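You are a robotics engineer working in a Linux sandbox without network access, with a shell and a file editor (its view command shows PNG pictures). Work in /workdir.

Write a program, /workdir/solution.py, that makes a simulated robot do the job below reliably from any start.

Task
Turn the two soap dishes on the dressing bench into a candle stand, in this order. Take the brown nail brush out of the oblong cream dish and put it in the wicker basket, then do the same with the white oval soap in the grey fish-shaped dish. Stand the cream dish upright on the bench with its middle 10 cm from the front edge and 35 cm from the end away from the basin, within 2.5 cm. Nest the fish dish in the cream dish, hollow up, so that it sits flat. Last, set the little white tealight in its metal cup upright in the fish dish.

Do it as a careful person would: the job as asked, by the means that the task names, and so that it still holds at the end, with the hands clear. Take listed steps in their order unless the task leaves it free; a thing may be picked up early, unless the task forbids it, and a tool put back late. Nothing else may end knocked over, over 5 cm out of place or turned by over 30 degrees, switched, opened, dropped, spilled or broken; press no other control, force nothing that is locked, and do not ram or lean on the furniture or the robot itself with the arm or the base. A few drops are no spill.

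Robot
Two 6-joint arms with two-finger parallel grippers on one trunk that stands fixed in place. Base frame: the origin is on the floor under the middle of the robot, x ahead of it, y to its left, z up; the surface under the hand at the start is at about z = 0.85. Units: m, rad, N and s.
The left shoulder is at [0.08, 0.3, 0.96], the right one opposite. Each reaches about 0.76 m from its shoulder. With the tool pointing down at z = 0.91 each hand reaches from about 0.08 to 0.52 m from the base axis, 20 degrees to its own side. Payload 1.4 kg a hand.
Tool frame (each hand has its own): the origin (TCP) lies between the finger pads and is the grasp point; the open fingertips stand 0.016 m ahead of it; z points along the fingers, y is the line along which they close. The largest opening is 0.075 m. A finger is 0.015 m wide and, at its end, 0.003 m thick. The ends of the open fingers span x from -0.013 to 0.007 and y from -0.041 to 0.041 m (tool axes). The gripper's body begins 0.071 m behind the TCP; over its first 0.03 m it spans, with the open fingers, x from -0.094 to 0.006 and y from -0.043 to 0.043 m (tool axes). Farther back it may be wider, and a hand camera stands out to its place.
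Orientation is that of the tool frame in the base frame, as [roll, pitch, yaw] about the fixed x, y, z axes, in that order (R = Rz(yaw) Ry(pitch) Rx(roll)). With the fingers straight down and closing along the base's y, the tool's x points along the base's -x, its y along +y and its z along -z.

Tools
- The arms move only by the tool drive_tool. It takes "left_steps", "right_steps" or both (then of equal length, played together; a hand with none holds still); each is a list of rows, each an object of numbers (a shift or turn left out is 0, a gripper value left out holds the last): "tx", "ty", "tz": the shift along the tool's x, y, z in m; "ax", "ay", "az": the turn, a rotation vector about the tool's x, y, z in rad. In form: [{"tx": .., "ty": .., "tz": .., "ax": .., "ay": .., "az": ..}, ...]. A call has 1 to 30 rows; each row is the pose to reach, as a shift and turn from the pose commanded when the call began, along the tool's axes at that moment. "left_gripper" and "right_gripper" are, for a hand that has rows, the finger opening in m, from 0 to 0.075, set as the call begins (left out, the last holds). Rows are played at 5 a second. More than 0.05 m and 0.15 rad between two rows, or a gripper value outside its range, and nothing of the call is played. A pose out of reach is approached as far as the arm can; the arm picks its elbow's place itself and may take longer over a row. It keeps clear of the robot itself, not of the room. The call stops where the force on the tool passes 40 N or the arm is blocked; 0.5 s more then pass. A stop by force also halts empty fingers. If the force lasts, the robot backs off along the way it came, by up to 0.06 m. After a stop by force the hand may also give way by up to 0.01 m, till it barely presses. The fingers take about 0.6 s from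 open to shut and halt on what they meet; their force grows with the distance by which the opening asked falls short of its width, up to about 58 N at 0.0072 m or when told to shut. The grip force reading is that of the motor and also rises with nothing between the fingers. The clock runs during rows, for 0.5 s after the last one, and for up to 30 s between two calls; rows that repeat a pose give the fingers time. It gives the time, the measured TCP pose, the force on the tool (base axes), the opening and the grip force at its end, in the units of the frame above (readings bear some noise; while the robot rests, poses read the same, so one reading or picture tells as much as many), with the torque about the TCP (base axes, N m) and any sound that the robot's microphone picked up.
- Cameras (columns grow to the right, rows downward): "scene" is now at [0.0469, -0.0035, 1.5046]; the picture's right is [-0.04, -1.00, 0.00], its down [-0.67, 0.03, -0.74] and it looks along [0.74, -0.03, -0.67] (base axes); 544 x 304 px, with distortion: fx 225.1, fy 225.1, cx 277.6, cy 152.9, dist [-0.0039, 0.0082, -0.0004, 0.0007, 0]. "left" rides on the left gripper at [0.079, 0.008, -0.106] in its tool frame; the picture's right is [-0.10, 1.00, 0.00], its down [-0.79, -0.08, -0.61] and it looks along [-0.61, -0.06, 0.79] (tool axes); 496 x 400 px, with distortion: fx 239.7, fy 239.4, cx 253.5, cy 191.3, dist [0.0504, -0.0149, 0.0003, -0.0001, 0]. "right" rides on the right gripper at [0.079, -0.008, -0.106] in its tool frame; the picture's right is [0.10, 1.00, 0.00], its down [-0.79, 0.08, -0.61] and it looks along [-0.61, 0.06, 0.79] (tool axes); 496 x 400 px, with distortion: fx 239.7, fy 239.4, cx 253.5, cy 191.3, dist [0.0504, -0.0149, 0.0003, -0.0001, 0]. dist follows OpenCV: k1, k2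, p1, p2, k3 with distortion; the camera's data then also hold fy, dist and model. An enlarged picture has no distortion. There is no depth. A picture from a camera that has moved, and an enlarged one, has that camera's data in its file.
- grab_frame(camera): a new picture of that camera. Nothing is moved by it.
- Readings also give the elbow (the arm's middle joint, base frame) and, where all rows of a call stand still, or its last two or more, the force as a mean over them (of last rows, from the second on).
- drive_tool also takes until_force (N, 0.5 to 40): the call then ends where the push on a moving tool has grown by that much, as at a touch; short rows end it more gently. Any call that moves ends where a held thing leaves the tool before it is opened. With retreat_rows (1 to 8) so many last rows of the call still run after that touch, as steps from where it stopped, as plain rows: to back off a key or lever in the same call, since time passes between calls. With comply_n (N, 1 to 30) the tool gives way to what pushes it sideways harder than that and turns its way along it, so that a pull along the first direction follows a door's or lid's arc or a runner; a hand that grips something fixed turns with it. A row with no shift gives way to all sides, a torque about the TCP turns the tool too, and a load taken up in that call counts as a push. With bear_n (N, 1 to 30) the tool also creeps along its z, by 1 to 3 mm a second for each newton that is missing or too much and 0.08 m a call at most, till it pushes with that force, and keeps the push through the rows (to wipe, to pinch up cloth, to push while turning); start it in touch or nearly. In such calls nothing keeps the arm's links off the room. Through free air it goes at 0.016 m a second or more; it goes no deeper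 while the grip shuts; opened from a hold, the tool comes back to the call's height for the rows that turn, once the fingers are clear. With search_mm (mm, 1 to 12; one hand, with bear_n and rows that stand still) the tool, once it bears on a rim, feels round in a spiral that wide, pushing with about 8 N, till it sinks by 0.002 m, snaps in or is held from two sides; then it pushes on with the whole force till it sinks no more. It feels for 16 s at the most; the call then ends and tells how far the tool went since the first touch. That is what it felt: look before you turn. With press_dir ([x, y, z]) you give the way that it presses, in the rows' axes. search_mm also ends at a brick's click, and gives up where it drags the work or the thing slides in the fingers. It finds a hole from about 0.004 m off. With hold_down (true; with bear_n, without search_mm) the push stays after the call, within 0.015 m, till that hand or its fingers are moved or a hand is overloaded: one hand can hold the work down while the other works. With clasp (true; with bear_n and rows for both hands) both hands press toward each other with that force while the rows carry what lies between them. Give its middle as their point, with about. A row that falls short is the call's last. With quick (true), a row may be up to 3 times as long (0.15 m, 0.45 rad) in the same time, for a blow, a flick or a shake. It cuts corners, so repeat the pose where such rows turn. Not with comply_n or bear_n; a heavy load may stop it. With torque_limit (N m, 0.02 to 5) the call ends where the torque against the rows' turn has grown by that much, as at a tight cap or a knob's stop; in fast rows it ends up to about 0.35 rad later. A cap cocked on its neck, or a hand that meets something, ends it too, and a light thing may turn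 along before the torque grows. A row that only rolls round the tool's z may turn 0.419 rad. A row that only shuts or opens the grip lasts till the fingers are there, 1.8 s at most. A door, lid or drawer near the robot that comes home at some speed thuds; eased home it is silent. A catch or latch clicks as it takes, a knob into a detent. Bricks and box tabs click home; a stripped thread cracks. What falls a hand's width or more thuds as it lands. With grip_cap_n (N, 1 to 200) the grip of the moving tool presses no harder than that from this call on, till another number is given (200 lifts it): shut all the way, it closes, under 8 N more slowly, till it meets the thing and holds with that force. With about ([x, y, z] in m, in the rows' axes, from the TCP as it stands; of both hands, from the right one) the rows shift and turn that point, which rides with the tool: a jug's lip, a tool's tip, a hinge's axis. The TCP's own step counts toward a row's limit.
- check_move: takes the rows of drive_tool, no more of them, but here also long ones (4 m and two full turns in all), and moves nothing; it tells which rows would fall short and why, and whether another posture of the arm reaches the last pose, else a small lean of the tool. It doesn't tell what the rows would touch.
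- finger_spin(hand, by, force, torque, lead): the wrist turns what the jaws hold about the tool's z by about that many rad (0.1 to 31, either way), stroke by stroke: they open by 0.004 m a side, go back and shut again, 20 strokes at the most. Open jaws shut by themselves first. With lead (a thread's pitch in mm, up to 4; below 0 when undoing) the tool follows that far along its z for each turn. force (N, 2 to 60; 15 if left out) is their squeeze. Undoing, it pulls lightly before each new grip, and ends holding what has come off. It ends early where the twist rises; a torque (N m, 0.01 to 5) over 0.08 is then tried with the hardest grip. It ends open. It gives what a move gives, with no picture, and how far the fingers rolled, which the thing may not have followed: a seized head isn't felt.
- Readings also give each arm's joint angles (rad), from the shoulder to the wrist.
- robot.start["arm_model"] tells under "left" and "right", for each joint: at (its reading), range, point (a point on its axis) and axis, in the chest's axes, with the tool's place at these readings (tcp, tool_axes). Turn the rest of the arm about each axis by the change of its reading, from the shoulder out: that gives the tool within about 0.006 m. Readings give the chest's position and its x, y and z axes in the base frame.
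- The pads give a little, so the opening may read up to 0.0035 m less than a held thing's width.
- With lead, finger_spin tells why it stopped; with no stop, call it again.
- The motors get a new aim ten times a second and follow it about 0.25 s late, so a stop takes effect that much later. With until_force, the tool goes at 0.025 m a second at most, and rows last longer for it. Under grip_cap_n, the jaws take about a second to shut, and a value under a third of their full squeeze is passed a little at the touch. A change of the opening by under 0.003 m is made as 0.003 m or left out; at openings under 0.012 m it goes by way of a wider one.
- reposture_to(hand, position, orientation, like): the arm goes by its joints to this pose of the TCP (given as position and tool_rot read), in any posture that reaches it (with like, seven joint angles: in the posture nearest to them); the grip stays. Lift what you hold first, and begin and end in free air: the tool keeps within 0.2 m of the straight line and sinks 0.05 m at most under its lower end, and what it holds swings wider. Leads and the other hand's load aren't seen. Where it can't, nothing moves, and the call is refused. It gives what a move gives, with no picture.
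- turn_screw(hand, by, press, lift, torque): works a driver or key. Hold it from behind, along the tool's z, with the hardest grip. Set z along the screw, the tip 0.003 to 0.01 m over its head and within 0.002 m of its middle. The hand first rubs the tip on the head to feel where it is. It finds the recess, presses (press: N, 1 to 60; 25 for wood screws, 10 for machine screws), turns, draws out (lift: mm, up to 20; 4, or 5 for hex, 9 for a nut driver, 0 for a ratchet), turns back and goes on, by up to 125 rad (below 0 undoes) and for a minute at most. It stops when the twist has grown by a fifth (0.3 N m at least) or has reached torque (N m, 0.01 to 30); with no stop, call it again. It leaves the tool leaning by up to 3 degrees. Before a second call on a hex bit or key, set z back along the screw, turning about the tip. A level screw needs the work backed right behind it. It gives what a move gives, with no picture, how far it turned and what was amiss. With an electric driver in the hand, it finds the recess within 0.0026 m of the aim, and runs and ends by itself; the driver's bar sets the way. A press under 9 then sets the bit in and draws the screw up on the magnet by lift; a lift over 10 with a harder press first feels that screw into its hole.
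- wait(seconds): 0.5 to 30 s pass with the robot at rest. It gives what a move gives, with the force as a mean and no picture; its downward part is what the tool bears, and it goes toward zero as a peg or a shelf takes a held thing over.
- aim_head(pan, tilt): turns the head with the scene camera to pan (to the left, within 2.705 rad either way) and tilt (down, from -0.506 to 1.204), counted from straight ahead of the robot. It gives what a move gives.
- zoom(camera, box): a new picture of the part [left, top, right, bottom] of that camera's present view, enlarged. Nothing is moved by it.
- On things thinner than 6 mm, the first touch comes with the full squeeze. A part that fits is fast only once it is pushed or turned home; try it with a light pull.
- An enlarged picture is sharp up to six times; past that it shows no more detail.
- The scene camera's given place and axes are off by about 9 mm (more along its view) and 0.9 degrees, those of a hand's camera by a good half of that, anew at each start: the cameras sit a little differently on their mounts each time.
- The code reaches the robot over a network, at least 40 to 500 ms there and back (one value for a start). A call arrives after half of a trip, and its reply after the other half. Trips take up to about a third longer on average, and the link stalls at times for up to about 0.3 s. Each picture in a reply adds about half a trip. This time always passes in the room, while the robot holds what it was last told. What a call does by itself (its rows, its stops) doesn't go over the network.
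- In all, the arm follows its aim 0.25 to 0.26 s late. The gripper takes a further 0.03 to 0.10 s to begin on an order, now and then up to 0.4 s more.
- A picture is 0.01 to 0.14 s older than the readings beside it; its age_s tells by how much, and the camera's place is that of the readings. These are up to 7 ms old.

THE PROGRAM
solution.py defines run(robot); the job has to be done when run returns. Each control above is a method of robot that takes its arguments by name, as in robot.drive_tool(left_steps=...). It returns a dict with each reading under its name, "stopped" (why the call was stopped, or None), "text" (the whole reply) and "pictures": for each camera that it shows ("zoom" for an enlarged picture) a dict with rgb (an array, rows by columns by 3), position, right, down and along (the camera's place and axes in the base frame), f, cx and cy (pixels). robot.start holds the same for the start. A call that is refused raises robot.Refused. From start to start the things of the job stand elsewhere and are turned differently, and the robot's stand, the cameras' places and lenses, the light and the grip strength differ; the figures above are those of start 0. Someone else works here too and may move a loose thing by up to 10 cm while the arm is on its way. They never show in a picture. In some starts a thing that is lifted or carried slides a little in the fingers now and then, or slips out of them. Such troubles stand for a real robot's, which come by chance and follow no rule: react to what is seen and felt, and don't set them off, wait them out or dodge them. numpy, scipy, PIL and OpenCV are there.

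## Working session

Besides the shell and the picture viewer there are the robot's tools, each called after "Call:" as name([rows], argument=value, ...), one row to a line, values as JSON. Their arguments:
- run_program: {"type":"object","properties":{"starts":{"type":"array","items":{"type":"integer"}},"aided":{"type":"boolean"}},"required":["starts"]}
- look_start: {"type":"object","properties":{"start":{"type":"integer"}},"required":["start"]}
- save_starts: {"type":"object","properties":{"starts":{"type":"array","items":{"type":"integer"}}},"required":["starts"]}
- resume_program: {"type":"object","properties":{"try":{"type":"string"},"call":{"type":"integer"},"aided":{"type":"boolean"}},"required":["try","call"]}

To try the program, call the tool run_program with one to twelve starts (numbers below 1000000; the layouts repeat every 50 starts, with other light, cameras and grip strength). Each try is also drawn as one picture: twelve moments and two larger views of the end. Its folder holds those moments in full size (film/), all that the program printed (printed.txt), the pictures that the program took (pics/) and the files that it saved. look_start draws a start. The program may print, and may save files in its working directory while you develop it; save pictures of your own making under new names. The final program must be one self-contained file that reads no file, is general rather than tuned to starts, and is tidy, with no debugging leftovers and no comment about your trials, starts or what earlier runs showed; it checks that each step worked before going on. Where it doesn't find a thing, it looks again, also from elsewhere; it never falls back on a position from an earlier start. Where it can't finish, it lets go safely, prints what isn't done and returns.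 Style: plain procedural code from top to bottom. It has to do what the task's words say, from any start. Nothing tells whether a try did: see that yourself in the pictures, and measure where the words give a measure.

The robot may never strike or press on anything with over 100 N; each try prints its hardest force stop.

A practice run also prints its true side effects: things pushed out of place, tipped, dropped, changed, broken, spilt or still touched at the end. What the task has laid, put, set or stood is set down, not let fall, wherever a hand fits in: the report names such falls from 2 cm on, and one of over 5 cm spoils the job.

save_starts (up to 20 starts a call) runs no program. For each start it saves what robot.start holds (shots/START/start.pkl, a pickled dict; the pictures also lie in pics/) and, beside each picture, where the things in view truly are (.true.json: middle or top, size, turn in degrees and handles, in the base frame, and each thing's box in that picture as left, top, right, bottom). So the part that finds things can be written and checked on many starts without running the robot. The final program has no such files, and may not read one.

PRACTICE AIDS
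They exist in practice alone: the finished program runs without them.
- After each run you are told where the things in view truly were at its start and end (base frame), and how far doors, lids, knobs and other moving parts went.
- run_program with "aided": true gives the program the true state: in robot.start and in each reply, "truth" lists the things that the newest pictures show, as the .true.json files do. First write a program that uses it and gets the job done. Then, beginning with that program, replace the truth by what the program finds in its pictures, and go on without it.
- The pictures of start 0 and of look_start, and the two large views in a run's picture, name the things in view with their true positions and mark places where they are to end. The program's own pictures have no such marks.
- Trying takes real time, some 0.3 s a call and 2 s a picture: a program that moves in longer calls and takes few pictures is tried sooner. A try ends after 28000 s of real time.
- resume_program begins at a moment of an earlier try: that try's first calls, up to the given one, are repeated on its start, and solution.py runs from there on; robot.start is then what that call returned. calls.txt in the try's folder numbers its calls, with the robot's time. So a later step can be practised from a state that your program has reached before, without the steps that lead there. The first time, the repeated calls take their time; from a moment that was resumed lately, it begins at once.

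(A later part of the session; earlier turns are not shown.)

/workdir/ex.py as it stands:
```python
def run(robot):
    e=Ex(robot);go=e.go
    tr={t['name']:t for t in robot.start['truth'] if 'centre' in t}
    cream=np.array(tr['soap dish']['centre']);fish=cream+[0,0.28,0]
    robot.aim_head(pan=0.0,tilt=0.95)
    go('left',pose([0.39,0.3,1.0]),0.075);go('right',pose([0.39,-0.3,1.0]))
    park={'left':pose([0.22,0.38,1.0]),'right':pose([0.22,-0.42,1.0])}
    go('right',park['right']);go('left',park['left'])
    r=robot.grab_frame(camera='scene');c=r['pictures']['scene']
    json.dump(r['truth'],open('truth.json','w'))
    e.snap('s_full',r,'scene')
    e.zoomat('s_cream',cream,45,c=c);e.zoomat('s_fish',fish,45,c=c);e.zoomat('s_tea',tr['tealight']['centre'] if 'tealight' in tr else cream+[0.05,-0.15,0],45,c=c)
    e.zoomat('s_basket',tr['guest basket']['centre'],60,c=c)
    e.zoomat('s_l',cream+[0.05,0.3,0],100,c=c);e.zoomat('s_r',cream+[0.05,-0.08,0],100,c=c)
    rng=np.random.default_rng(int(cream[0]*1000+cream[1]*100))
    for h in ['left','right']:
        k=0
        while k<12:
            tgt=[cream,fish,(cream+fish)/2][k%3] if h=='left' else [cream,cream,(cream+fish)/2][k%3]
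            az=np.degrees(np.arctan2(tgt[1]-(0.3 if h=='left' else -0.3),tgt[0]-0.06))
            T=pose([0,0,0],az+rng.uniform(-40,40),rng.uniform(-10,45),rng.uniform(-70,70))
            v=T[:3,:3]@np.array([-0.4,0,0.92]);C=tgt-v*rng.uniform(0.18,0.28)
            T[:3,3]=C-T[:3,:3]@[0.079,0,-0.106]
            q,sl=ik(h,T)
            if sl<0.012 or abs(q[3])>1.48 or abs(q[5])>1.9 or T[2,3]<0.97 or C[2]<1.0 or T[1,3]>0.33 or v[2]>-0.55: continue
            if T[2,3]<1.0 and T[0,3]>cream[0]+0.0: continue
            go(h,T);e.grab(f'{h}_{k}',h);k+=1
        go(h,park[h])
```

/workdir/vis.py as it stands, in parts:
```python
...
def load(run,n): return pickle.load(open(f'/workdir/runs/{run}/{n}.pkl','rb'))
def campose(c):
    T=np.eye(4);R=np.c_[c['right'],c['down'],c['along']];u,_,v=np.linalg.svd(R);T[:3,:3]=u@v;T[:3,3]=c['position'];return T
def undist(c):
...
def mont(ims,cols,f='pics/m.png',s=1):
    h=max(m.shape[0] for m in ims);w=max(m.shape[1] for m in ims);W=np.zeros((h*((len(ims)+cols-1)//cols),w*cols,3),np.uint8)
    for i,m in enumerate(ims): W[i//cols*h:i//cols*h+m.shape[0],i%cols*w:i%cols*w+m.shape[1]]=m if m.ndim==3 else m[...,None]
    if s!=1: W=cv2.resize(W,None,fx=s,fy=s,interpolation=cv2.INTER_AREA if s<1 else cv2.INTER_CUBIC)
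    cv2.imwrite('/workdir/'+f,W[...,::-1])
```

View /workdir/pics/m.png

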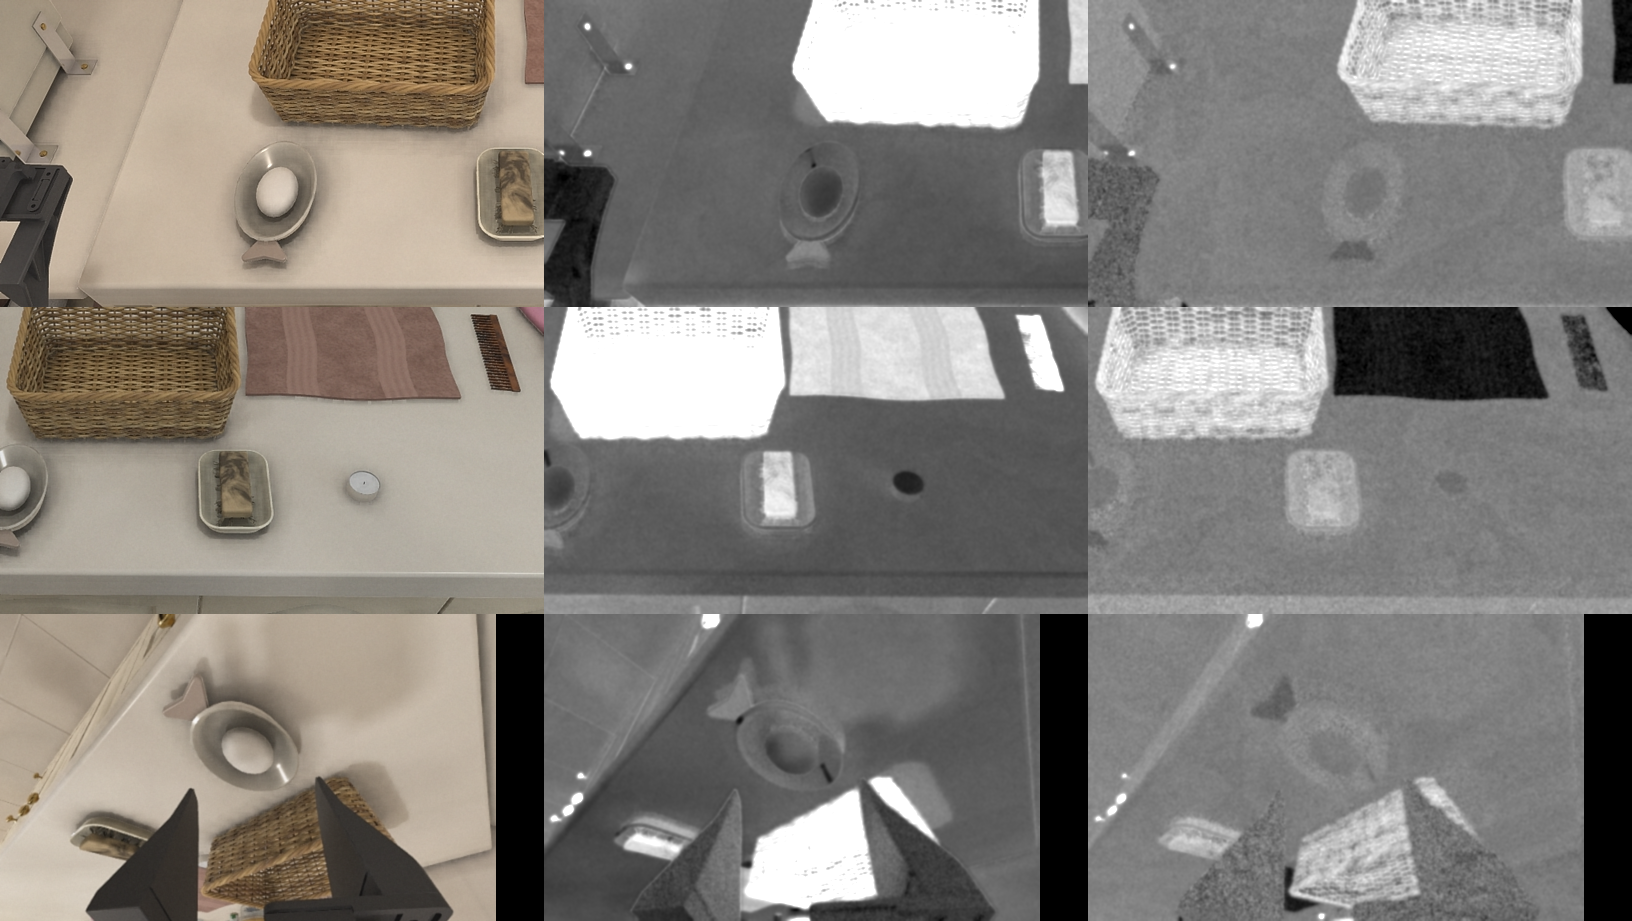

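```bash
cd /workdir; cat > p1.py <<'E'
import itertools

import cv2
import numpy as np
from scipy.spatial.transform import Rotation

BENCH_Z = 0.85

# ---------------------------------------------------------------- poses

def frame(position=(0, 0, 0), rotation=np.eye(3)):
    pose = np.eye(4)
    pose[:3, :3] = rotation
    pose[:3, 3] = position
    return pose


def turn(vector):
    return Rotation.from_rotvec(vector).as_matrix()


def standing(x, y, z, yaw):
    return frame((x, y, z), turn([0, 0, yaw]))


def yaw_of(pose):
    return np.arctan2(pose[1, 0], pose[0, 0])


def lean_of(pose):
    return np.arccos(np.clip(pose[2, 2], -1, 1))


def apply(pose, points):
    """Points (m x 3) carried by one pose or by a stack of poses."""
    return np.asarray(points) @ np.swapaxes(pose[..., :3, :3], -1, -2) + pose[..., None, :3, 3]


def nudge(pose, step):
    """The pose shifted by step[:3] and turned about its own origin by step[3:], in outer axes."""
    return frame(pose[:3, 3] + step[:3], turn(step[3:]) @ pose[:3, :3])


def step_between(a, b):
    return np.r_[b[:3, 3] - a[:3, 3], Rotation.from_matrix(b[:3, :3] @ a[:3, :3].T).as_rotvec()]


def unit(v):
    return v / (np.linalg.norm(v, axis=-1, keepdims=True) + 1e-12)


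inv = np.linalg.inv

# ---------------------------------------------------------------- shapes
S = dict(ca=0.0625, cb=0.045, cr=0.025, cz=0.024, cw=0.003,
         fa=0.0668, fb=0.0445, fz=0.029, fw=0.003, tz=0.022, t0x=-0.069, t0y=0.011, t1x=-0.086, t1y=0.0235,
         t2x=-0.0895, t2y=0.019, t3x=-0.0845,
         ba=0.047, bb=0.0175, br=0.004, bz=0.027, bh=0.013,
         sa=0.032, sb=0.023, sc=0.0165, lr=0.019, lz=0.015, lw=0.018, lwz=0.014,
         ka=0.15, kb=0.11, kr=0.03, kz=0.094, kt=0.005, kfa=0.133, kfb=0.093, kfz=0.004, front=0.0, end=0.0)


def resample(path, count):
    """Evenly spaced points and tangents along a path."""
    path = np.asarray(path, float)
    length = np.r_[0, np.cumsum(np.linalg.norm(np.diff(path, axis=0), axis=1))]
    at = (np.arange(count) + 0.5) / count * length[-1]
    ahead, behind, points = (np.stack([np.interp(at + d, length, c) for c in path.T], 1) for d in (1e-4, -1e-4, 0))
    return points, unit(ahead - behind)


def oval(a, b, z):
    angle = np.linspace(0, 2 * np.pi, 145)
    return np.c_[a * np.cos(angle), b * np.sin(angle), np.full(145, z)]


def oblong(a, b, radius, z):
    angle = (np.arange(4)[:, None] + np.linspace(0, 1, 10)).ravel() * np.pi / 2
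    middle = np.repeat([[1, 1], [-1, 1], [-1, -1], [1, -1]], 10, 0) * [a - radius, b - radius]
    path = np.c_[middle + radius * np.c_[np.cos(angle), np.sin(angle)], np.full(40, z)]
    return np.r_[path, path[:1]]


def silhouette(points, eye):
    """The outline of a convex cloud of points, anticlockwise as seen from the eye."""
    toward = unit(eye - points.mean(0))
    across = unit(np.cross([0.01, 1, 0.02], toward))
    flat = (points - eye) @ np.c_[across, np.cross(toward, across)] / ((eye - points) @ toward)[:, None]
    hull = cv2.convexHull(flat.astype(np.float32) * 1000, returnPoints=False).ravel()
    return points[np.r_[hull, hull[0]]]


def egg_silhouette(eye):
    radii = np.array([S['sa'], S['sb'], S['sc']])
    middle = np.array([0, 0, radii[2]])
    away = (eye - middle) / radii
    far = np.linalg.norm(away)
    toward = away / far
    across = unit(np.cross([0.01, 1, 0.02], toward))
    ring = oval(1, 1, 0)[:, :2] @ np.array([across, np.cross(toward, across)])
    return middle + radii * (toward / far + np.sqrt(1 - 1 / far ** 2) * ring)


def outline(kind, eye):
    """Edges of a thing in its own frame: points, tangents, and how (brightness, warmth, greenness)
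    change when crossing each edge outward, scaled so that a clear edge gives about 1 a pixel."""
    if kind == 'cream':
        edges = [(oblong(S['ca'], S['cb'], S['cr'], S['cz']), 72, (-30, 0, 0)),
                 (oblong(S['ca'] - S['cw'], S['cb'] - S['cw'], S['cr'] - S['cw'], S['cz']), 72, (30, 0, 0))]
    elif kind == 'fish':
        half = np.array([[S['t0x'], S['t0y'], S['tz']], [S['t1x'], S['t1y'], S['tz']]])
        notch = np.array([[S['t2x'], S['t2y'], S['tz']], [S['t3x'], 0, S['tz']], [S['t2x'], -S['t2y'], S['tz']]])
        edges = [(oval(S['fa'], S['fb'], S['fz']), 72, (60, 0, 0)),
                 (oval(S['fa'] - S['fw'], S['fb'] - S['fw'], S['fz']), 72, (60, 0, 0)),
                 (half, 8, (0, -60, 200)), (notch, 12, (0, -60, 200)), (half[::-1] * [1, -1, 1], 8, (0, -60, 200))]
    elif kind == 'brush':
        block = np.r_[oblong(S['ba'], S['bb'], S['br'], S['bz'] - 0.001), oblong(S['ba'], S['bb'], S['br'], S['bh'])]
        edges = [(silhouette(block, eye), 72, (0, -40, 0))]
    elif kind == 'soap':
        edges = [(egg_silhouette(eye), 56, (-30, 0, 0))]
    elif kind == 'tealight':
        edges = [(oval(S['lw'], S['lw'], S['lwz']), 40, (-20, 80, 0))]
    elif kind == 'basket':
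        body = np.r_[oblong(S['ka'], S['kb'], S['kr'], S['kz'] - S['kt'] / 2),
                     oblong(S['ka'] - S['kt'], S['kb'] - S['kt'], S['kr'] - S['kt'], S['kz'] + S['kt']),
                     oblong(S['kfa'], S['kfb'], S['kr'], S['kfz'])]
        edges = [(silhouette(body, eye), 160, (0, -12, -25))]
    elif kind == 'bench':
        edges = [([[S['front'], 0, 0], [S['front'], -0.8, 0]], 120, (-40, 0, 0))]
    parts = [resample(path, count) + (np.tile(change, (count, 1)),) for path, count, change in edges]
    return [np.concatenate(column) for column in zip(*parts)]

# ---------------------------------------------------------------- pictures

def make_view(picture):
    """A distortion-free picture as maps of log brightness, warmth and greenness, with its camera."""
    rgb = picture['rgb']
    f, cx, cy = picture['f'], picture['cx'], picture['cy']
    if 'dist' in picture:
        lens = np.array([[f, 0, cx], [0, picture['fy'], cy], [0, 0, 1]])
        rgb = cv2.undistort(rgb, lens, np.array(picture['dist']), None, np.array([[f, 0, cx], [0, f, cy], [0, 0, 1]]))
    red, green, blue = np.moveaxis(np.log(cv2.GaussianBlur(rgb.astype(np.float32), (0, 0), 0.6) + 8), -1, 0)
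    maps = np.dstack([(red + green + blue) / 3, red - blue, green - (red + blue) / 2])
    maps[..., 1:] = cv2.GaussianBlur(maps[..., 1:], (0, 0), 0.8)
    light = maps[..., 0] > np.percentile(maps[..., 0], 50)
    maps -= np.median(maps[light], 0)
    soft = cv2.blur(maps, (5, 5))
    hand = cv2.morphologyEx(((soft[..., 0] < -0.75) & (soft[..., 1] < 0.13)).astype(np.uint8), cv2.MORPH_OPEN,
                            np.ones((3, 3), np.uint8))
    count, label, stats, _ = cv2.connectedComponentsWithStats(hand)
    hand = (hand > 0) & (stats[label, cv2.CC_STAT_AREA] > 1500)
    free = 1 - cv2.dilate((hand | (rgb.max(2) == 0)).astype(np.uint8), np.ones((11, 11), np.uint8))
    u, _, vt = np.linalg.svd(np.c_[picture['right'], picture['down'], picture['along']])
    return dict(rgb=rgb, maps=maps, free=free.astype(np.float32), f=f, centre=np.array([cx, cy]),
                pose=frame(picture['position'], u @ vt))


def project(view, points, pose=None):
    local = apply(inv(view['pose'] if pose is None else pose), points)
    return view['centre'] + view['f'] * local[..., :2] / np.maximum(local[..., 2:], 1e-3)


def sample(image, pixels):
    pixels = np.clip(pixels, -100, 5000).astype(np.float32)
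    flat = pixels.reshape(-1, pixels.shape[-2] if pixels.ndim > 2 else 1, 2)
    values = cv2.remap(image, flat, None, cv2.INTER_LINEAR)
    return values.reshape(pixels.shape[:-1] + image.shape[2:])


def find_edges(view, camera, kind, pose, reach):
    """For each point of a thing's outline, the edges that the picture shows across it within reach pixels."""
    points, tangents, change = outline(kind, apply(inv(pose), [camera[:3, 3]])[0])
    points, tangents = apply(pose, points), tangents @ pose[:3, :3].T
    pixels = project(view, points, camera)
    along = unit(project(view, points + 1e-4 * tangents, camera) - pixels)
    normal = np.c_[-along[:, 1], along[:, 0]]
    offsets = np.arange(-reach - 1.5, reach + 1.6, 0.5)
    line = pixels[:, None] + offsets[:, None] * normal[:, None]
    profile = sum(sample(view['maps'], line + k * along[:, None]) for k in (-1.3, 0, 1.3)) / 3
    profile = np.einsum('njc,nc->nj', profile, change)
    slope = (profile[:, 3:] - profile[:, :-3]) / 1.5
    before, here, after = slope[:, :-2], slope[:, 1:-1], slope[:, 2:]
    peak = (here > before) & (here >= after) & (here > 0)
    where = offsets[1:-4] + 0.75 + 0.25 * np.where(peak, (after - before) / (2 * here - before - after + 1e-9), 0)
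    free = sample(view['free'], line[:, 2:-3]) > 0.99
    strength = np.where(peak & free, here ** 2 / (here ** 2 + 0.25), 0)
    local = apply(inv(camera), points)
    seen = free[:, free.shape[1] // 2] & (local[:, 2] > 0.03)
    pull = view['f'] / local[:, 2:] * np.c_[normal, -np.sum(normal * local[:, :2], 1) / local[:, 2]]
    return dict(points=points, pull=pull @ camera[:3, :3].T, where=where, strength=strength * seen[:, None],
                seen=seen, pixels=pixels, normal=normal)


def match_of(edges):
    """How well an outline lies on edges (0 to 1), and what share of it is in view."""
    hits = (edges['strength'] * np.exp(-edges['where'] ** 2 / 2.0)).max(1)
    return hits.sum() / max(edges['seen'].sum(), 0.3 * len(hits)), edges['seen'].mean()


def fit(view, things, camera_slack=None, start=None, widths=(6, 3, 1.5, 0.9)):
    """Move things, and the camera if it has slack, till their outlines lie on the picture's edges.
    things: list of (kind, expected pose, six standard deviations). Gives the poses, camera first,
    and each thing's match."""
    expected = [view['pose']] + [pose for _, pose, _ in things]
    slack = np.concatenate([np.zeros(6) if camera_slack is None else camera_slack] + [s for _, _, s in things])
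    prior = np.diag(1 / np.maximum(slack, 1e-6) ** 2)
    poses = list(expected if start is None else start)
    for width in widths:
        rows, wheres, strengths = [], [], []
        for i, (kind, _, _) in enumerate(things, 1):
            edges = find_edges(view, poses[0], kind, poses[i], np.ceil(2.5 * width))
            row = np.zeros((len(edges['pull']), len(slack)))
            for k, sign in ((0, -1), (i, 1)):
                arm = edges['points'] - poses[k][:3, 3]
                row[:, 6 * k:6 * k + 6] = sign * np.c_[edges['pull'], np.cross(arm, edges['pull'])]
            rows.append(row * edges['seen'][:, None])
            wheres.append(edges['where'])
            strengths.append(edges['strength'])
        rows, where, strength = np.concatenate(rows), np.concatenate(wheres), np.concatenate(strengths)
        drift = np.concatenate([step_between(a, b) for a, b in zip(expected, poses)])
        step = np.zeros(len(slack))
        for _ in range(8):
            weight = strength ** 2 * np.exp(-(where - (rows @ step)[:, None]) ** 2 / (2 * width ** 2))
            weight /= (weight.sum(1, keepdims=True) + 0.15) * (1.5 + width ** 2)
            normal = rows.T @ (rows * weight.sum(1)[:, None]) + prior
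            step = np.linalg.solve(normal, rows.T @ (weight * where).sum(1) - prior @ drift)
        poses = [nudge(pose, step[6 * k:6 * k + 6]) for k, pose in enumerate(poses)]
    matches = [match_of(find_edges(view, poses[0], thing[0], pose, 3)) for thing, pose in zip(things, poses[1:])]
    return poses, matches, inv(normal)
E
cat > dbg.py <<'E'
from vis import load,mont
import json,pickle
def draw(P,view,things,cam=None,s=2,crop=None):
    cv2,np=P.cv2,P.np
    im=cv2.resize(view['rgb'],None,fx=s,fy=s,interpolation=cv2.INTER_CUBIC)
    cam=view['pose'] if cam is None else cam
    for k,T in things:
        e=P.find_edges(view,cam,k,T,3)
        h=(e['strength']*np.exp(-e['where']**2/2)).max(1)
        for u,a,sn in zip(e['pixels'],h,e['seen']):
            if np.abs(u).max()<3000: cv2.circle(im,(int((u[0]+.5)*s),int((u[1]+.5)*s)),1 if s>2 else 0,((0,255,0) if a>0.4 else (255,0,0)) if sn else (0,0,255),-1)
    if crop is not None:
        u=P.project(view,[crop[0]],cam)[0]*s;h=crop[1]*s
        im=cv2.getRectSubPix(im,(int(2*h),int(2*h)),(float(u[0]),float(u[1])))
    return im
def truthposes(P,tl):
    np=P.np;tr={t['name']:t for t in tl if 'centre' in t and 'yaw' in t};o={}
    for k,n in dict(cream='soap dish',fish='fish soap dish',brush='worn nail brush',soap='guest soap',tealight='tealight',basket='guest basket').items():
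        if n in tr:
            t=tr[n];y=np.radians(t['yaw'])+np.pi;c=t['centre']
            o[k]=P.standing(c[0],c[1],t['foot_top_z'][0],y)
            if k=='fish': o[k]=o[k]@P.frame((0.011,0,0))
    return o
E
cat > t1.py <<'E'
import p1 as P
from p1 import *
from dbg import *
def shiftsearch(view,things,R=44):
    best=[]
    g=np.dstack([cv2.Sobel(cv2.GaussianBlur(view['maps'],(0,0),1.2),-1,*d,scale=1/8) for d in((1,0),(0,1))])*view['free'][...,None]
    for roll in np.radians([-6,-3,0,3,6]):
      for fw in (-0.012,0,0.012):
        cam0=view['pose']@frame((0,0,fw),turn([0,0,roll]))
        E=[(find_edges(view,cam0,k,T,1),outline(k,apply(inv(T),[cam0[:3,3]])[0])[2]) for k,T,_ in things]
        px=np.concatenate([e['pixels'] for e,_ in E])[::2];n=np.concatenate([e['normal'] for e,_ in E])[::2];ch=np.concatenate([c for _,c in E])[::2]
        d=np.array(list(itertools.product(range(-R,R+1,3),repeat=2)))
        ray=np.c_[(px-view['centre'])/view['f'],np.ones(len(px))]
        Rs=turn(np.c_[d/view['f'],np.zeros(len(d))]);l=np.einsum('mj,njk->nmk',ray,Rs);u=view['centre']+view['f']*l[...,:2]/l[...,2:]
        G=np.concatenate([sample(np.ascontiguousarray(g[...,:3]),u),sample(np.ascontiguousarray(g[...,3:]),u)],-1)
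        r=np.einsum('nmc,mc->nm',G[...,:3],ch*n[:,:1])+np.einsum('nmc,mc->nm',G[...,3:],ch*n[:,1:])
        sc=(r/(np.abs(r)+0.5)).sum(1);i=sc.argmax();best.append((sc[i],cam0@frame((0,0,0),Rs[i])))
    best.sort(key=lambda b:-b[0]);res=[]
    for _,c in best[:5]:
        p,m,C=fit(view,things,np.r_[[0.02]*3,[0.1]*3],[c]+[t[1] for t in things],widths=(4,3,2,1.5,1,0.9))
        res.append((sum(a*b for a,b in m),p,m,C))
    return max(res,key=lambda r:r[0])
if __name__=='__main__':
  D=[];ims=[]
  for run in ['008_start0','008_start3','008_start14']:
    W=truthposes(P,json.load(open(f'runs/{run}/truth.json')));W['bench']=standing(W['cream'][0,3]-0.11,W['cream'][1,3]+0.49,0.85,0)
    for n in ['s_l','s_r','s_cream','s_fish','s_basket']+[f'{h}_{k}' for h in('left','right') for k in range(12)]:
        c,r=load(run,n);v=make_view(c)
        things=[(k,T,np.r_[0.0004,0.0004,0,0,0,0.008 if k=='basket' else 0]) for k,T in W.items()]
        sc,p,m,C=shiftsearch(v,things,44 if n[0]!='s' else 60)
        D.append((run,n,c,r,things,p,m,C))
        if n in('left_1','left_3','right_2','s_l') and run!='008_start0': ims.append(draw(P,v,[(t[0],q) for t,q in zip(things,p[1:])],p[0],2)[:560,100:900])
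  pickle.dump(D,open('D.pkl','wb'));mont(ims[:6],2)
E
time python3 t1.py
```

```text
real	1m18.669s
user	1m51.011s
sys	0m1.679s
```

View /workdir/pics/m.png

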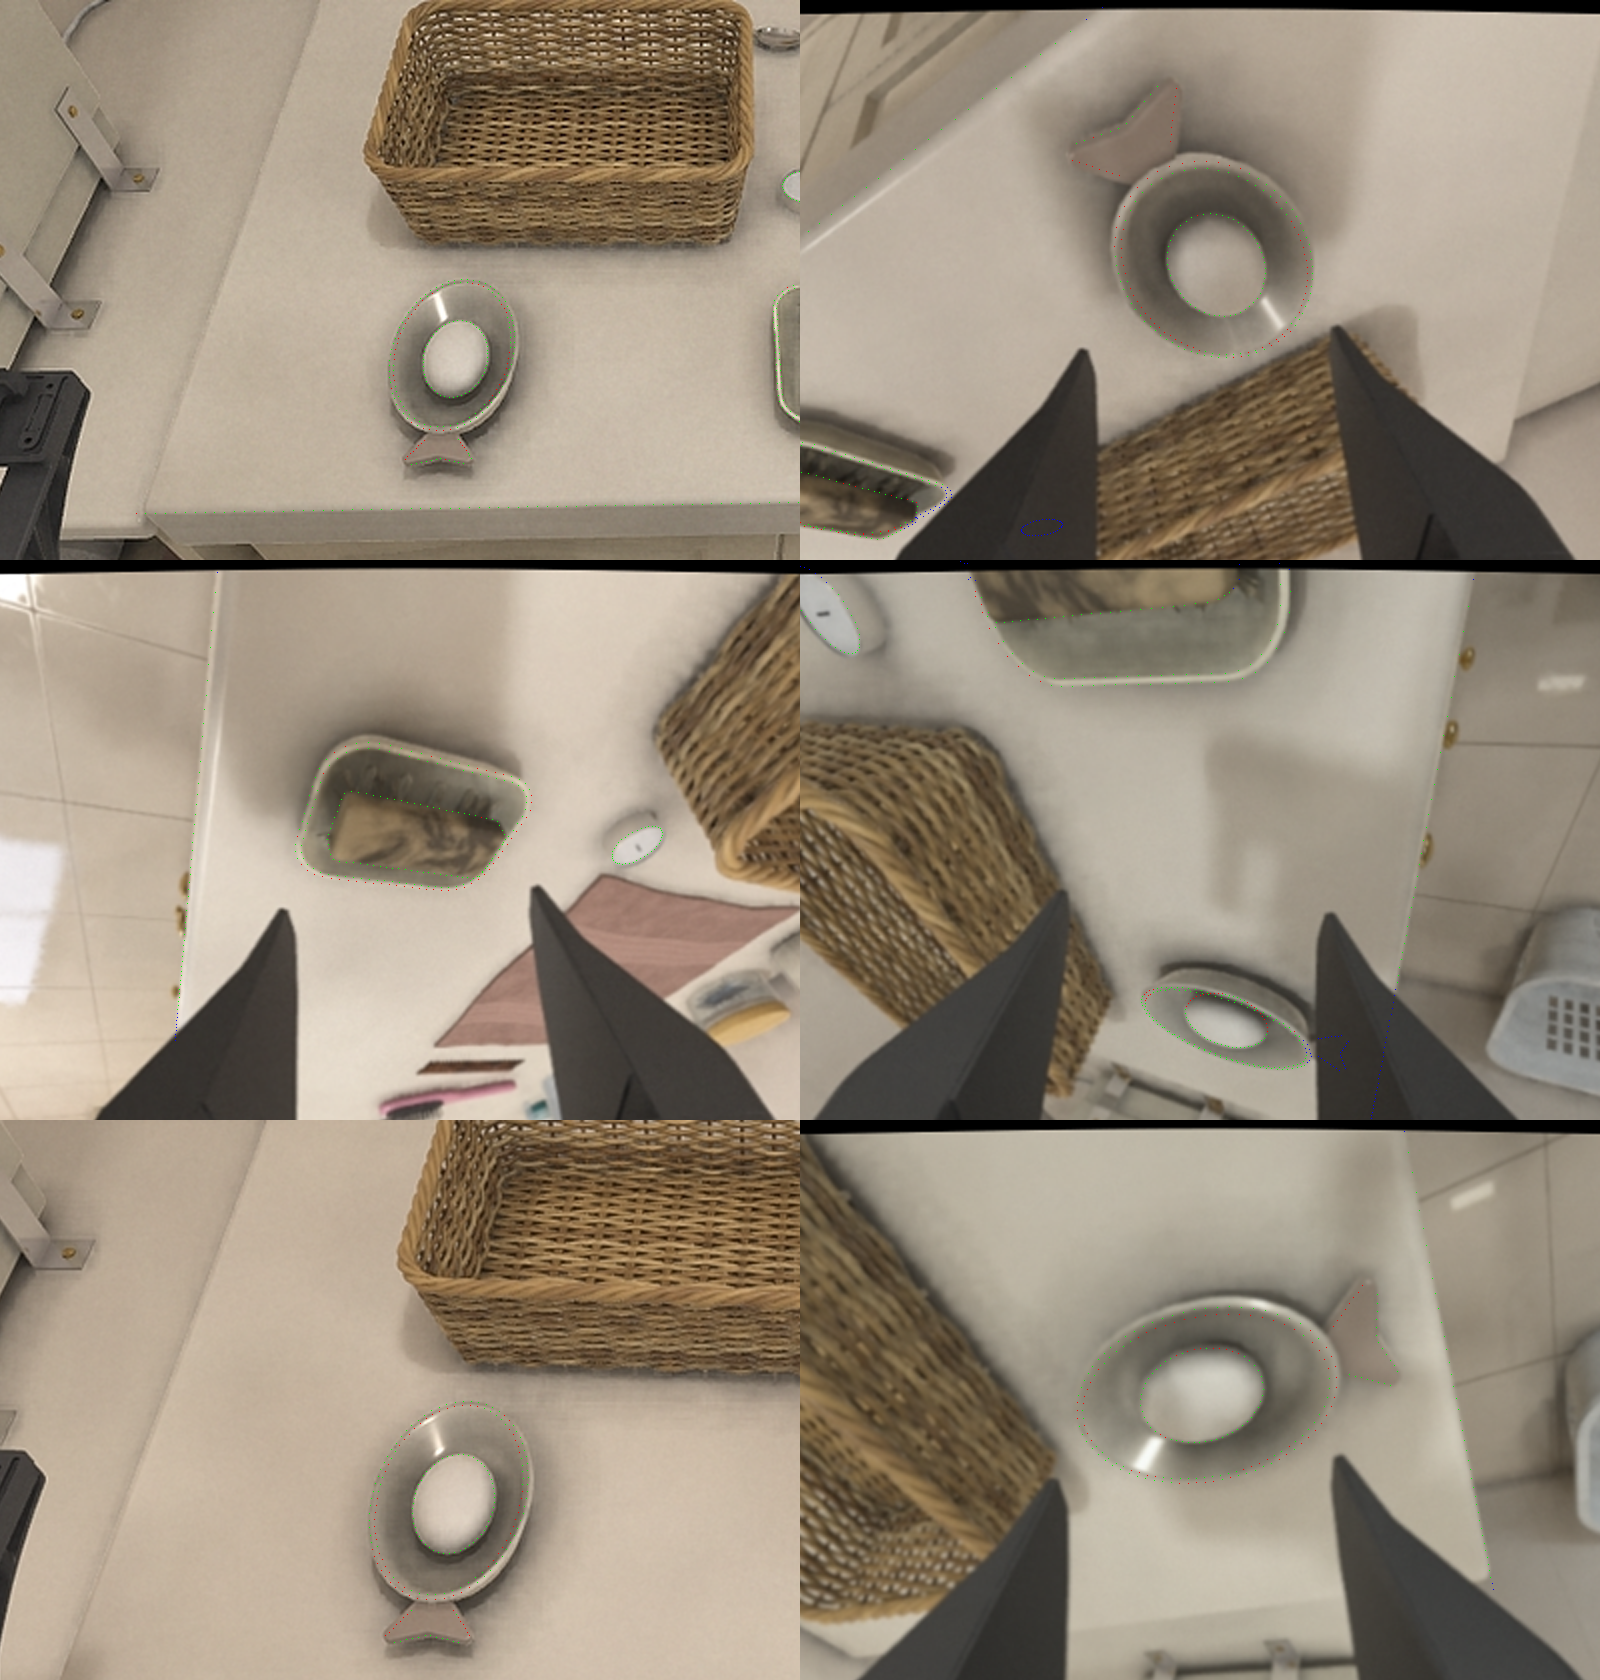

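```bash
cd /workdir; export OMP_NUM_THREADS=1 OPENBLAS_NUM_THREADS=1; cat > t2.py <<'E'
import p1 as P
from p1 import *
from dbg import *
D=pickle.load(open('D.pkl','rb'))
# mean profiles across the rims, in mm along the 3D outward direction, binned by facing
for kind,a,b,z in [('fish',S['fa'],S['fb'],S['fz'])]:
  for grp in ('s','h'):
    prof={}
    for run,n,c,r,things,p,m,C in D:
        if (n[0]=='s')!=(grp=='s'): continue
        i=[t[0] for t in things].index(kind)
        if m[i][1]<0.9: continue
        v=make_view(c);T=p[i+1];pts,tg=resample(oval(a,b,z),48);out=np.cross(tg,[0,0,1])
        eye=apply(inv(T),[p[0][:3,3]])[0]
        if grp=='h' and np.linalg.norm(eye)>0.28: continue
        face=np.sum(out*unit(eye-pts),1)
        off=np.arange(-7,4.1,1)/1000
        u=project(v,apply(T,(pts[:,None]+off[:,None]*out[:,None]).reshape(-1,3)),p[0]).reshape(48,-1,2)
        M=sample(v['maps'],u)
        for f,mm in zip(face,M): prof.setdefault(int(np.floor(f/0.25)),[]).append(np.diff(mm,axis=0))
    np.set_printoptions(linewidth=200,suppress=True)
    print(kind,grp,(off[1:]*1000-0.5))
    for k in sorted(prof):
        A=np.array(prof[k]);print(k,len(A),np.round(np.median(A[...,0],0)*1000),np.round(np.median(A[...,2],0)*1000))
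E
python3 t2.py; python3 -c "
from vis import *
a=load('008_start3','s_fish')[0]['rgb'];b=load('008_start14','left_1')[0]['rgb'];c=load('008_start0','left_1')[0]['rgb']
f=lambda m:np.clip((m.astype(float)-80)*2,0,255).astype(np.uint8)
mont([cv2.resize(f(a[:,120:427]),None,fx=2,fy=2,interpolation=cv2.INTER_CUBIC),cv2.resize(f(load('008_start3','s_tea')[0]['rgb'][77:230,195:348]),None,fx=4,fy=4,interpolation=cv2.INTER_CUBIC)],2)"
```

```text
fish s [-6.5 -5.5 -4.5 -3.5 -2.5 -1.5 -0.5  0.5  1.5  2.5  3.5]
-3 55 [  9.   6.  -4. -21. -23. -11.  38.  26.   4.   1.   2.] [-0. -0. -0. -0. -1. -1. -2. -1. -0. -0. -0.]
-2 67 [11. 13. 14. 14. 12.  6. 10. 26. 21.  7.  6.] [-0. -0. -0. -1. -0. -0. -1. -1. -1. -1. -0.]
-1 59 [26. 21. 16. 16. 19. 19. 23. 15. -5.  7.  3.] [-0. -0. -0.  0. -0. -0. -1. -1. -2. -2. -1.]
0 65 [ 12.  16.  26.  35.  36.  34.  54.  52. -13. -59. -25.] [ 0.  0.  0.  0. -1. -1. -1. -1. -1. -1. -1.]
1 64 [ 20.  16.  10.  11.  43.  81. 156.  92. -21. -81. -91.] [ 0.  1.  1.  0. -0. -1. -2. -2. -1. -1. -1.]
2 26 [  4.   0.  15.  50. 103.  41.  56. -15. -78. -38. -18.] [ 1. -0. -0. -1. -2. -1. -2. -1. -0. -1. -1.]
fish h [-6.5 -5.5 -4.5 -3.5 -2.5 -1.5 -0.5  0.5  1.5  2.5  3.5]
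-4 28 [  5.   4.   4.   3.   0.   0.  -2. -10. -15. -11.  -9.] [-0. -0. -1. -0. -0. -0. -0. -1. -0. -0. -0.]
-3 104 [ 8.  6.  7. 13. 25. 32. 26. 16.  9.  6.  5.] [-0. -0. -0. -1. -1. -1. -1. -0. -0. -0. -0.]
-2 97 [14. 14. 18. 20. 29. 36. 34. 24. 13. 10.  8.] [ 0. -0. -1. -1. -1. -1. -1. -1. -1. -1. -0.]
-1 75 [21. 20. 20. 23. 27. 35. 35. 28. 11.  3.  6.] [ 0.  0. -0. -0. -1. -1. -1. -2. -2. -1. -1.]
0 91 [ 19.  27.  36.  43.  44.  51.  50.  30. -18. -39. -30.] [-0. -0. -0. -0. -1. -1. -1. -2. -2. -1. -1.]
1 56 [  16.   12.   21.   39.   62.   94.  119.   88.    4. -116. -194.] [-0.  0.  0.  0. -0. -1. -2. -2. -1. -1.  0.]
2 29 [ 19.  24.  21.  38.  80.  68.  92.  73.  37.  -9. -23.] [ 0. -0.  0.  1. -0. -1. -1. -1. -1. -0. -1.]
```

View /workdir/pics/m.png

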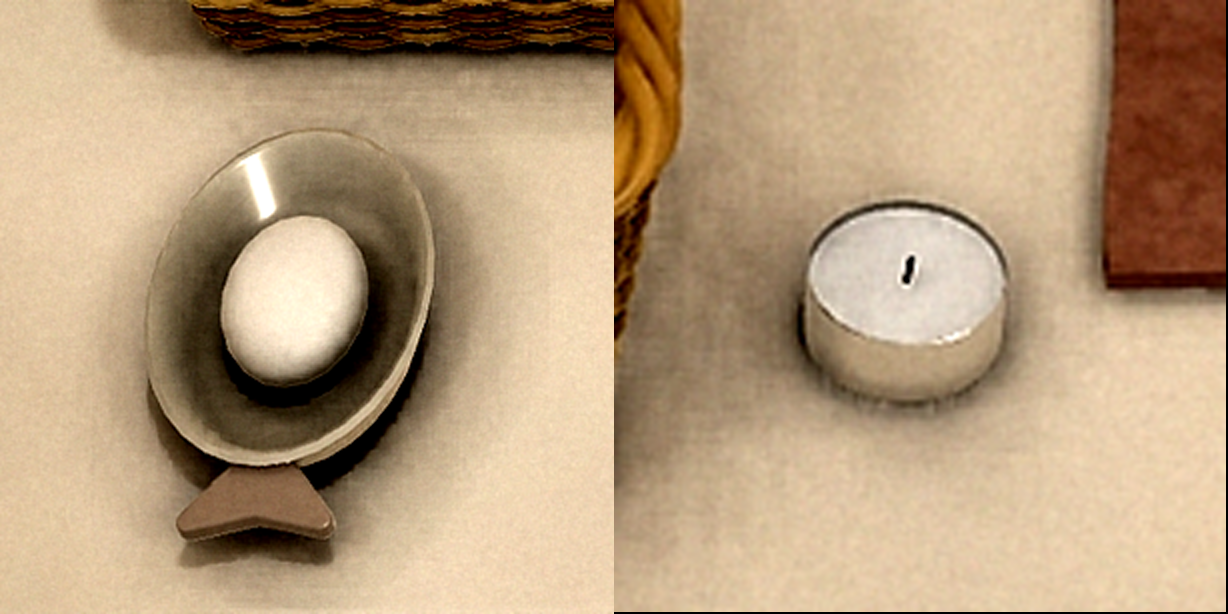

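```bash
cd /workdir; export OMP_NUM_THREADS=1 OPENBLAS_NUM_THREADS=1; python3 - <<'E'
s=open('p1.py').read()
a=s.index("def outline(kind, eye):");b=s.index("# ---------------------------------------------------------------- pictures")
s=s[:a]+'''def outline(kind, eye):
    """Edges of a thing in its own frame: points, tangents, and how (brightness, warmth, greenness)
    change when crossing each edge outward, scaled so that a clear edge gives about 1 a pixel.
    A thick lip shows its edge a little farther out or lower where it faces the eye."""
    if kind == 'cream':
        edges = [(oblong(S['ca'], S['cb'], S['cr'], S['cz']), 72, (-30, 0, 0), (S['ck'], 0)),
                 (oblong(S['ca'] - S['cw'], S['cb'] - S['cw'], S['cr'] - S['cw'], S['cz']), 72, (30, 0, 0), (S['ck2'], 0))]
    elif kind == 'fish':
        half = np.array([[S['t0x'], S['t0y'], S['tz']], [S['t1x'], S['t1y'], S['tz']]])
        notch = np.array([[S['t2x'], S['t2y'], S['tz']], [S['t3x'], 0, S['tz']], [S['t2x'], -S['t2y'], S['tz']]])
        edges = [(oval(S['fa'], S['fb'], S['fz']), 110, (50, 0, -100), (S['fk'], 0))]
        edges += [(path, count, (10, -40, 200), (0, S['tk']))
                  for path, count in ((half, 9), (notch, 14), (half[::-1] * [1, -1, 1], 9))]
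    elif kind == 'brush':
        block = np.r_[oblong(S['ba'], S['bb'], S['br'], S['bz']), oblong(S['ba'], S['bb'], S['br'], S['bh'])]
        edges = [(silhouette(block, eye), 72, (0, -40, 0), (0, 0))]
    elif kind == 'soap':
        edges = [(egg_silhouette(eye), 56, (-30, 0, 0), (0, 0))]
    elif kind == 'tealight':
        edges = [(oval(S['lw'], S['lw'], S['lwz']), 40, (-20, 80, 0), (0, S['lk']))]
    elif kind == 'basket':
        body = np.r_[oblong(S['ka'], S['kb'], S['kr'], S['kz'] - S['kt'] / 2),
                     oblong(S['ka'] - S['kt'], S['kb'] - S['kt'], S['kr'] - S['kt'], S['kz'] + S['kt']),
                     oblong(S['kfa'], S['kfb'], S['kfr'], S['kfz'])]
        edges = [(silhouette(body, eye), 160, (0, -12, -25), (0, 0))]
    elif kind == 'bench':
        edges = [([[S['front'], 0, S['frontz']], [S['front'], -0.8, S['frontz']]], 120, (-40, 0, 0), (0, 0))]
    parts = []
    for path, count, change, (out, up) in edges:
        points, tangents = resample(path, count)
        outward = np.cross(tangents, [0, 0, 1])
        facing = np.tanh(3 * np.sum(outward * unit(eye - points), 1))[:, None]
        parts.append((points + facing * (out * outward + [0, 0, up]), tangents, np.tile(change, (count, 1))))
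    return [np.concatenate(column) for column in zip(*parts)]

'''+s[b:]
s=s.replace("front=0.0, end=0.0)","front=0.0, frontz=0.0, end=0.0, ck=0., ck2=0., fk=-0.001, tk=-0.002, lk=0.0005, kfr=0.03)").replace("fa=0.0668, fb=0.0445","fa=0.0658, fb=0.0435")
open('p1.py','w').write(s)
E
cat > t3.py <<'E'
import p1 as P,sys
from p1 import *
from dbg import *
D=pickle.load(open('D.pkl','rb'))
V=[make_view(d[2]) for d in D]
K=dict(cream=['cr','cw','ck','ck2','ca','cb'],fish=['fa','fb','fz','fk','tz','tk','t0y','t1y','t2x','t3x'],brush=['ba','bb','bz','bh'],soap=['sa','sb','sc'],tealight=['lw','lwz','lk'],basket=['ka','kb','kr','kz','kfa','kfb','kfr','kfz'],bench=['front','frontz'])
names=sum(K.values(),[]);S0=dict(S)
for it in range(6):
    H=np.zeros((len(names),)*2);g=np.zeros(len(names));ms={}
    for j,(d,v) in enumerate(zip(D,V)):
        run,n,c,r,things,p,m,C=d
        p,m,C=fit(v,things,np.r_[[0.02]*3,[0.1]*3],p,widths=(2.5,1.5,1.0) if it<2 else (1.2,0.9))
        D[j]=(run,n,c,r,things,p,m,C)
        A=[];B=[];y=[];w=[]
        for (k,_,_),T,mm in zip(things,p[1:],m):
            if mm[1]>0.5: ms.setdefault((k,n[0]=='s'),[]).append(mm[0])
            e=find_edges(v,p[0],k,T,4);h=e['strength']*np.exp(-e['where']**2/(2*(2 if it<3 else 1.2)**2));i=h.argmax(1);ar=np.arange(len(i))
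            b=np.zeros((len(i),len(names)));eye=apply(inv(T),[p[0][:3,3]])[0]
            for nm in K[k]:
                S[nm]+=1e-4;q=apply(T,outline(k,eye)[0]);S[nm]-=1e-4
                dd=q-e['points'];dd[np.linalg.norm(dd,axis=1)>6e-4]=0
                b[:,names.index(nm)]=np.sum(dd*e['pull'],1)/1e-4
            A.append(-np.c_[e['pull'],np.cross(e['points']-p[0][:3,3],e['pull'])]);B.append(b);y.append(e['where'][ar,i]);w.append(h[ar,i]*e['seen']*(0.3 if k=='basket' else 1))
        A,B,y,w=map(np.concatenate,(A,B,y,w));A[w==0]=0;B[w==0]=0
        AA=inv(A.T@(A*w[:,None])+np.diag([2500]*3+[100]*3));AB=A.T@(B*w[:,None])
        H+=B.T@(B*w[:,None])-AB.T@AA@AB;g+=B.T@(w*y)-AB.T@AA@(A.T@(w*y))
    pr=np.eye(len(names))/0.002**2*5
    dx=np.linalg.solve(H+pr,g-pr@np.array([S[n]-S0[n] for n in names]))
    for n,x in zip(names,dx): S[n]+=1.3*x
print({n:round(S[n]*1000,1) for n in names})
print({k:(round(float(np.mean(v)),2),round(float(np.min(v)),2)) for k,v in ms.items()})
pickle.dump(D,open('D2.pkl','wb'));pickle.dump(S,open('S.pkl','wb'))
E
time python3 t3.py | sed 's/np.float64//g'
```

```text
{'cr': (25.4), 'cw': (3.0), 'ck': (0.4), 'ck2': (-0.5), 'ca': (62.3), 'cb': (44.9), 'fa': (65.4), 'fb': (44.4), 'fz': (30.0), 'fk': (-1.0), 'tz': (23.4), 'tk': (-2.8), 't0y': (11.8), 't1y': (24.5), 't2x': (-89.3), 't3x': (-84.7), 'ba': (47.0), 'bb': (17.8), 'bz': (25.5), 'bh': (12.9), 'sa': (32.5), 'sb': (23.8), 'sc': (17.5), 'lw': (18.3), 'lwz': (16.2), 'lk': (0.7), 'ka': (150.0), 'kb': (110.0), 'kr': (30.0), 'kz': (94.0), 'kfa': (133.0), 'kfb': (93.0), 'kfr': (30.0), 'kfz': (4.0), 'front': (0.3), 'frontz': (-3.1)}
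{('cream', True): (0.9, 0.88), ('fish', True): (0.67, 0.45), ('brush', True): (0.75, 0.01), ('soap', True): (0.81, 0.22), ('bench', True): (0.97, 0.96), ('tealight', True): (0.95, 0.89), ('cream', False): (0.71, 0.5), ('brush', False): (0.74, 0.57), ('bench', False): (0.78, 0.39), ('fish', False): (0.79, 0.63), ('soap', False): (0.81, 0.59), ('tealight', False): (0.84, 0.18)}
real	0m21.504s
user	0m21.011s
sys	0m0.612s
```

```bash
cd /workdir; export OMP_NUM_THREADS=1 OPENBLAS_NUM_THREADS=1; python3 -c "
import p1 as P
from p1 import *
from dbg import *
D=pickle.load(open('D2.pkl','rb'))
print([t[0] for t in D[0][4]])
print([ (t['name'],list(t)) for t in json.load(open('runs/008_start3/truth.json')) if 'basket' in t['name']])
"
```

```text
['cream', 'fish', 'brush', 'soap', 'tealight', 'bench']
[('guest basket', ['name', 'top', 'size', 'yaw'])]
```

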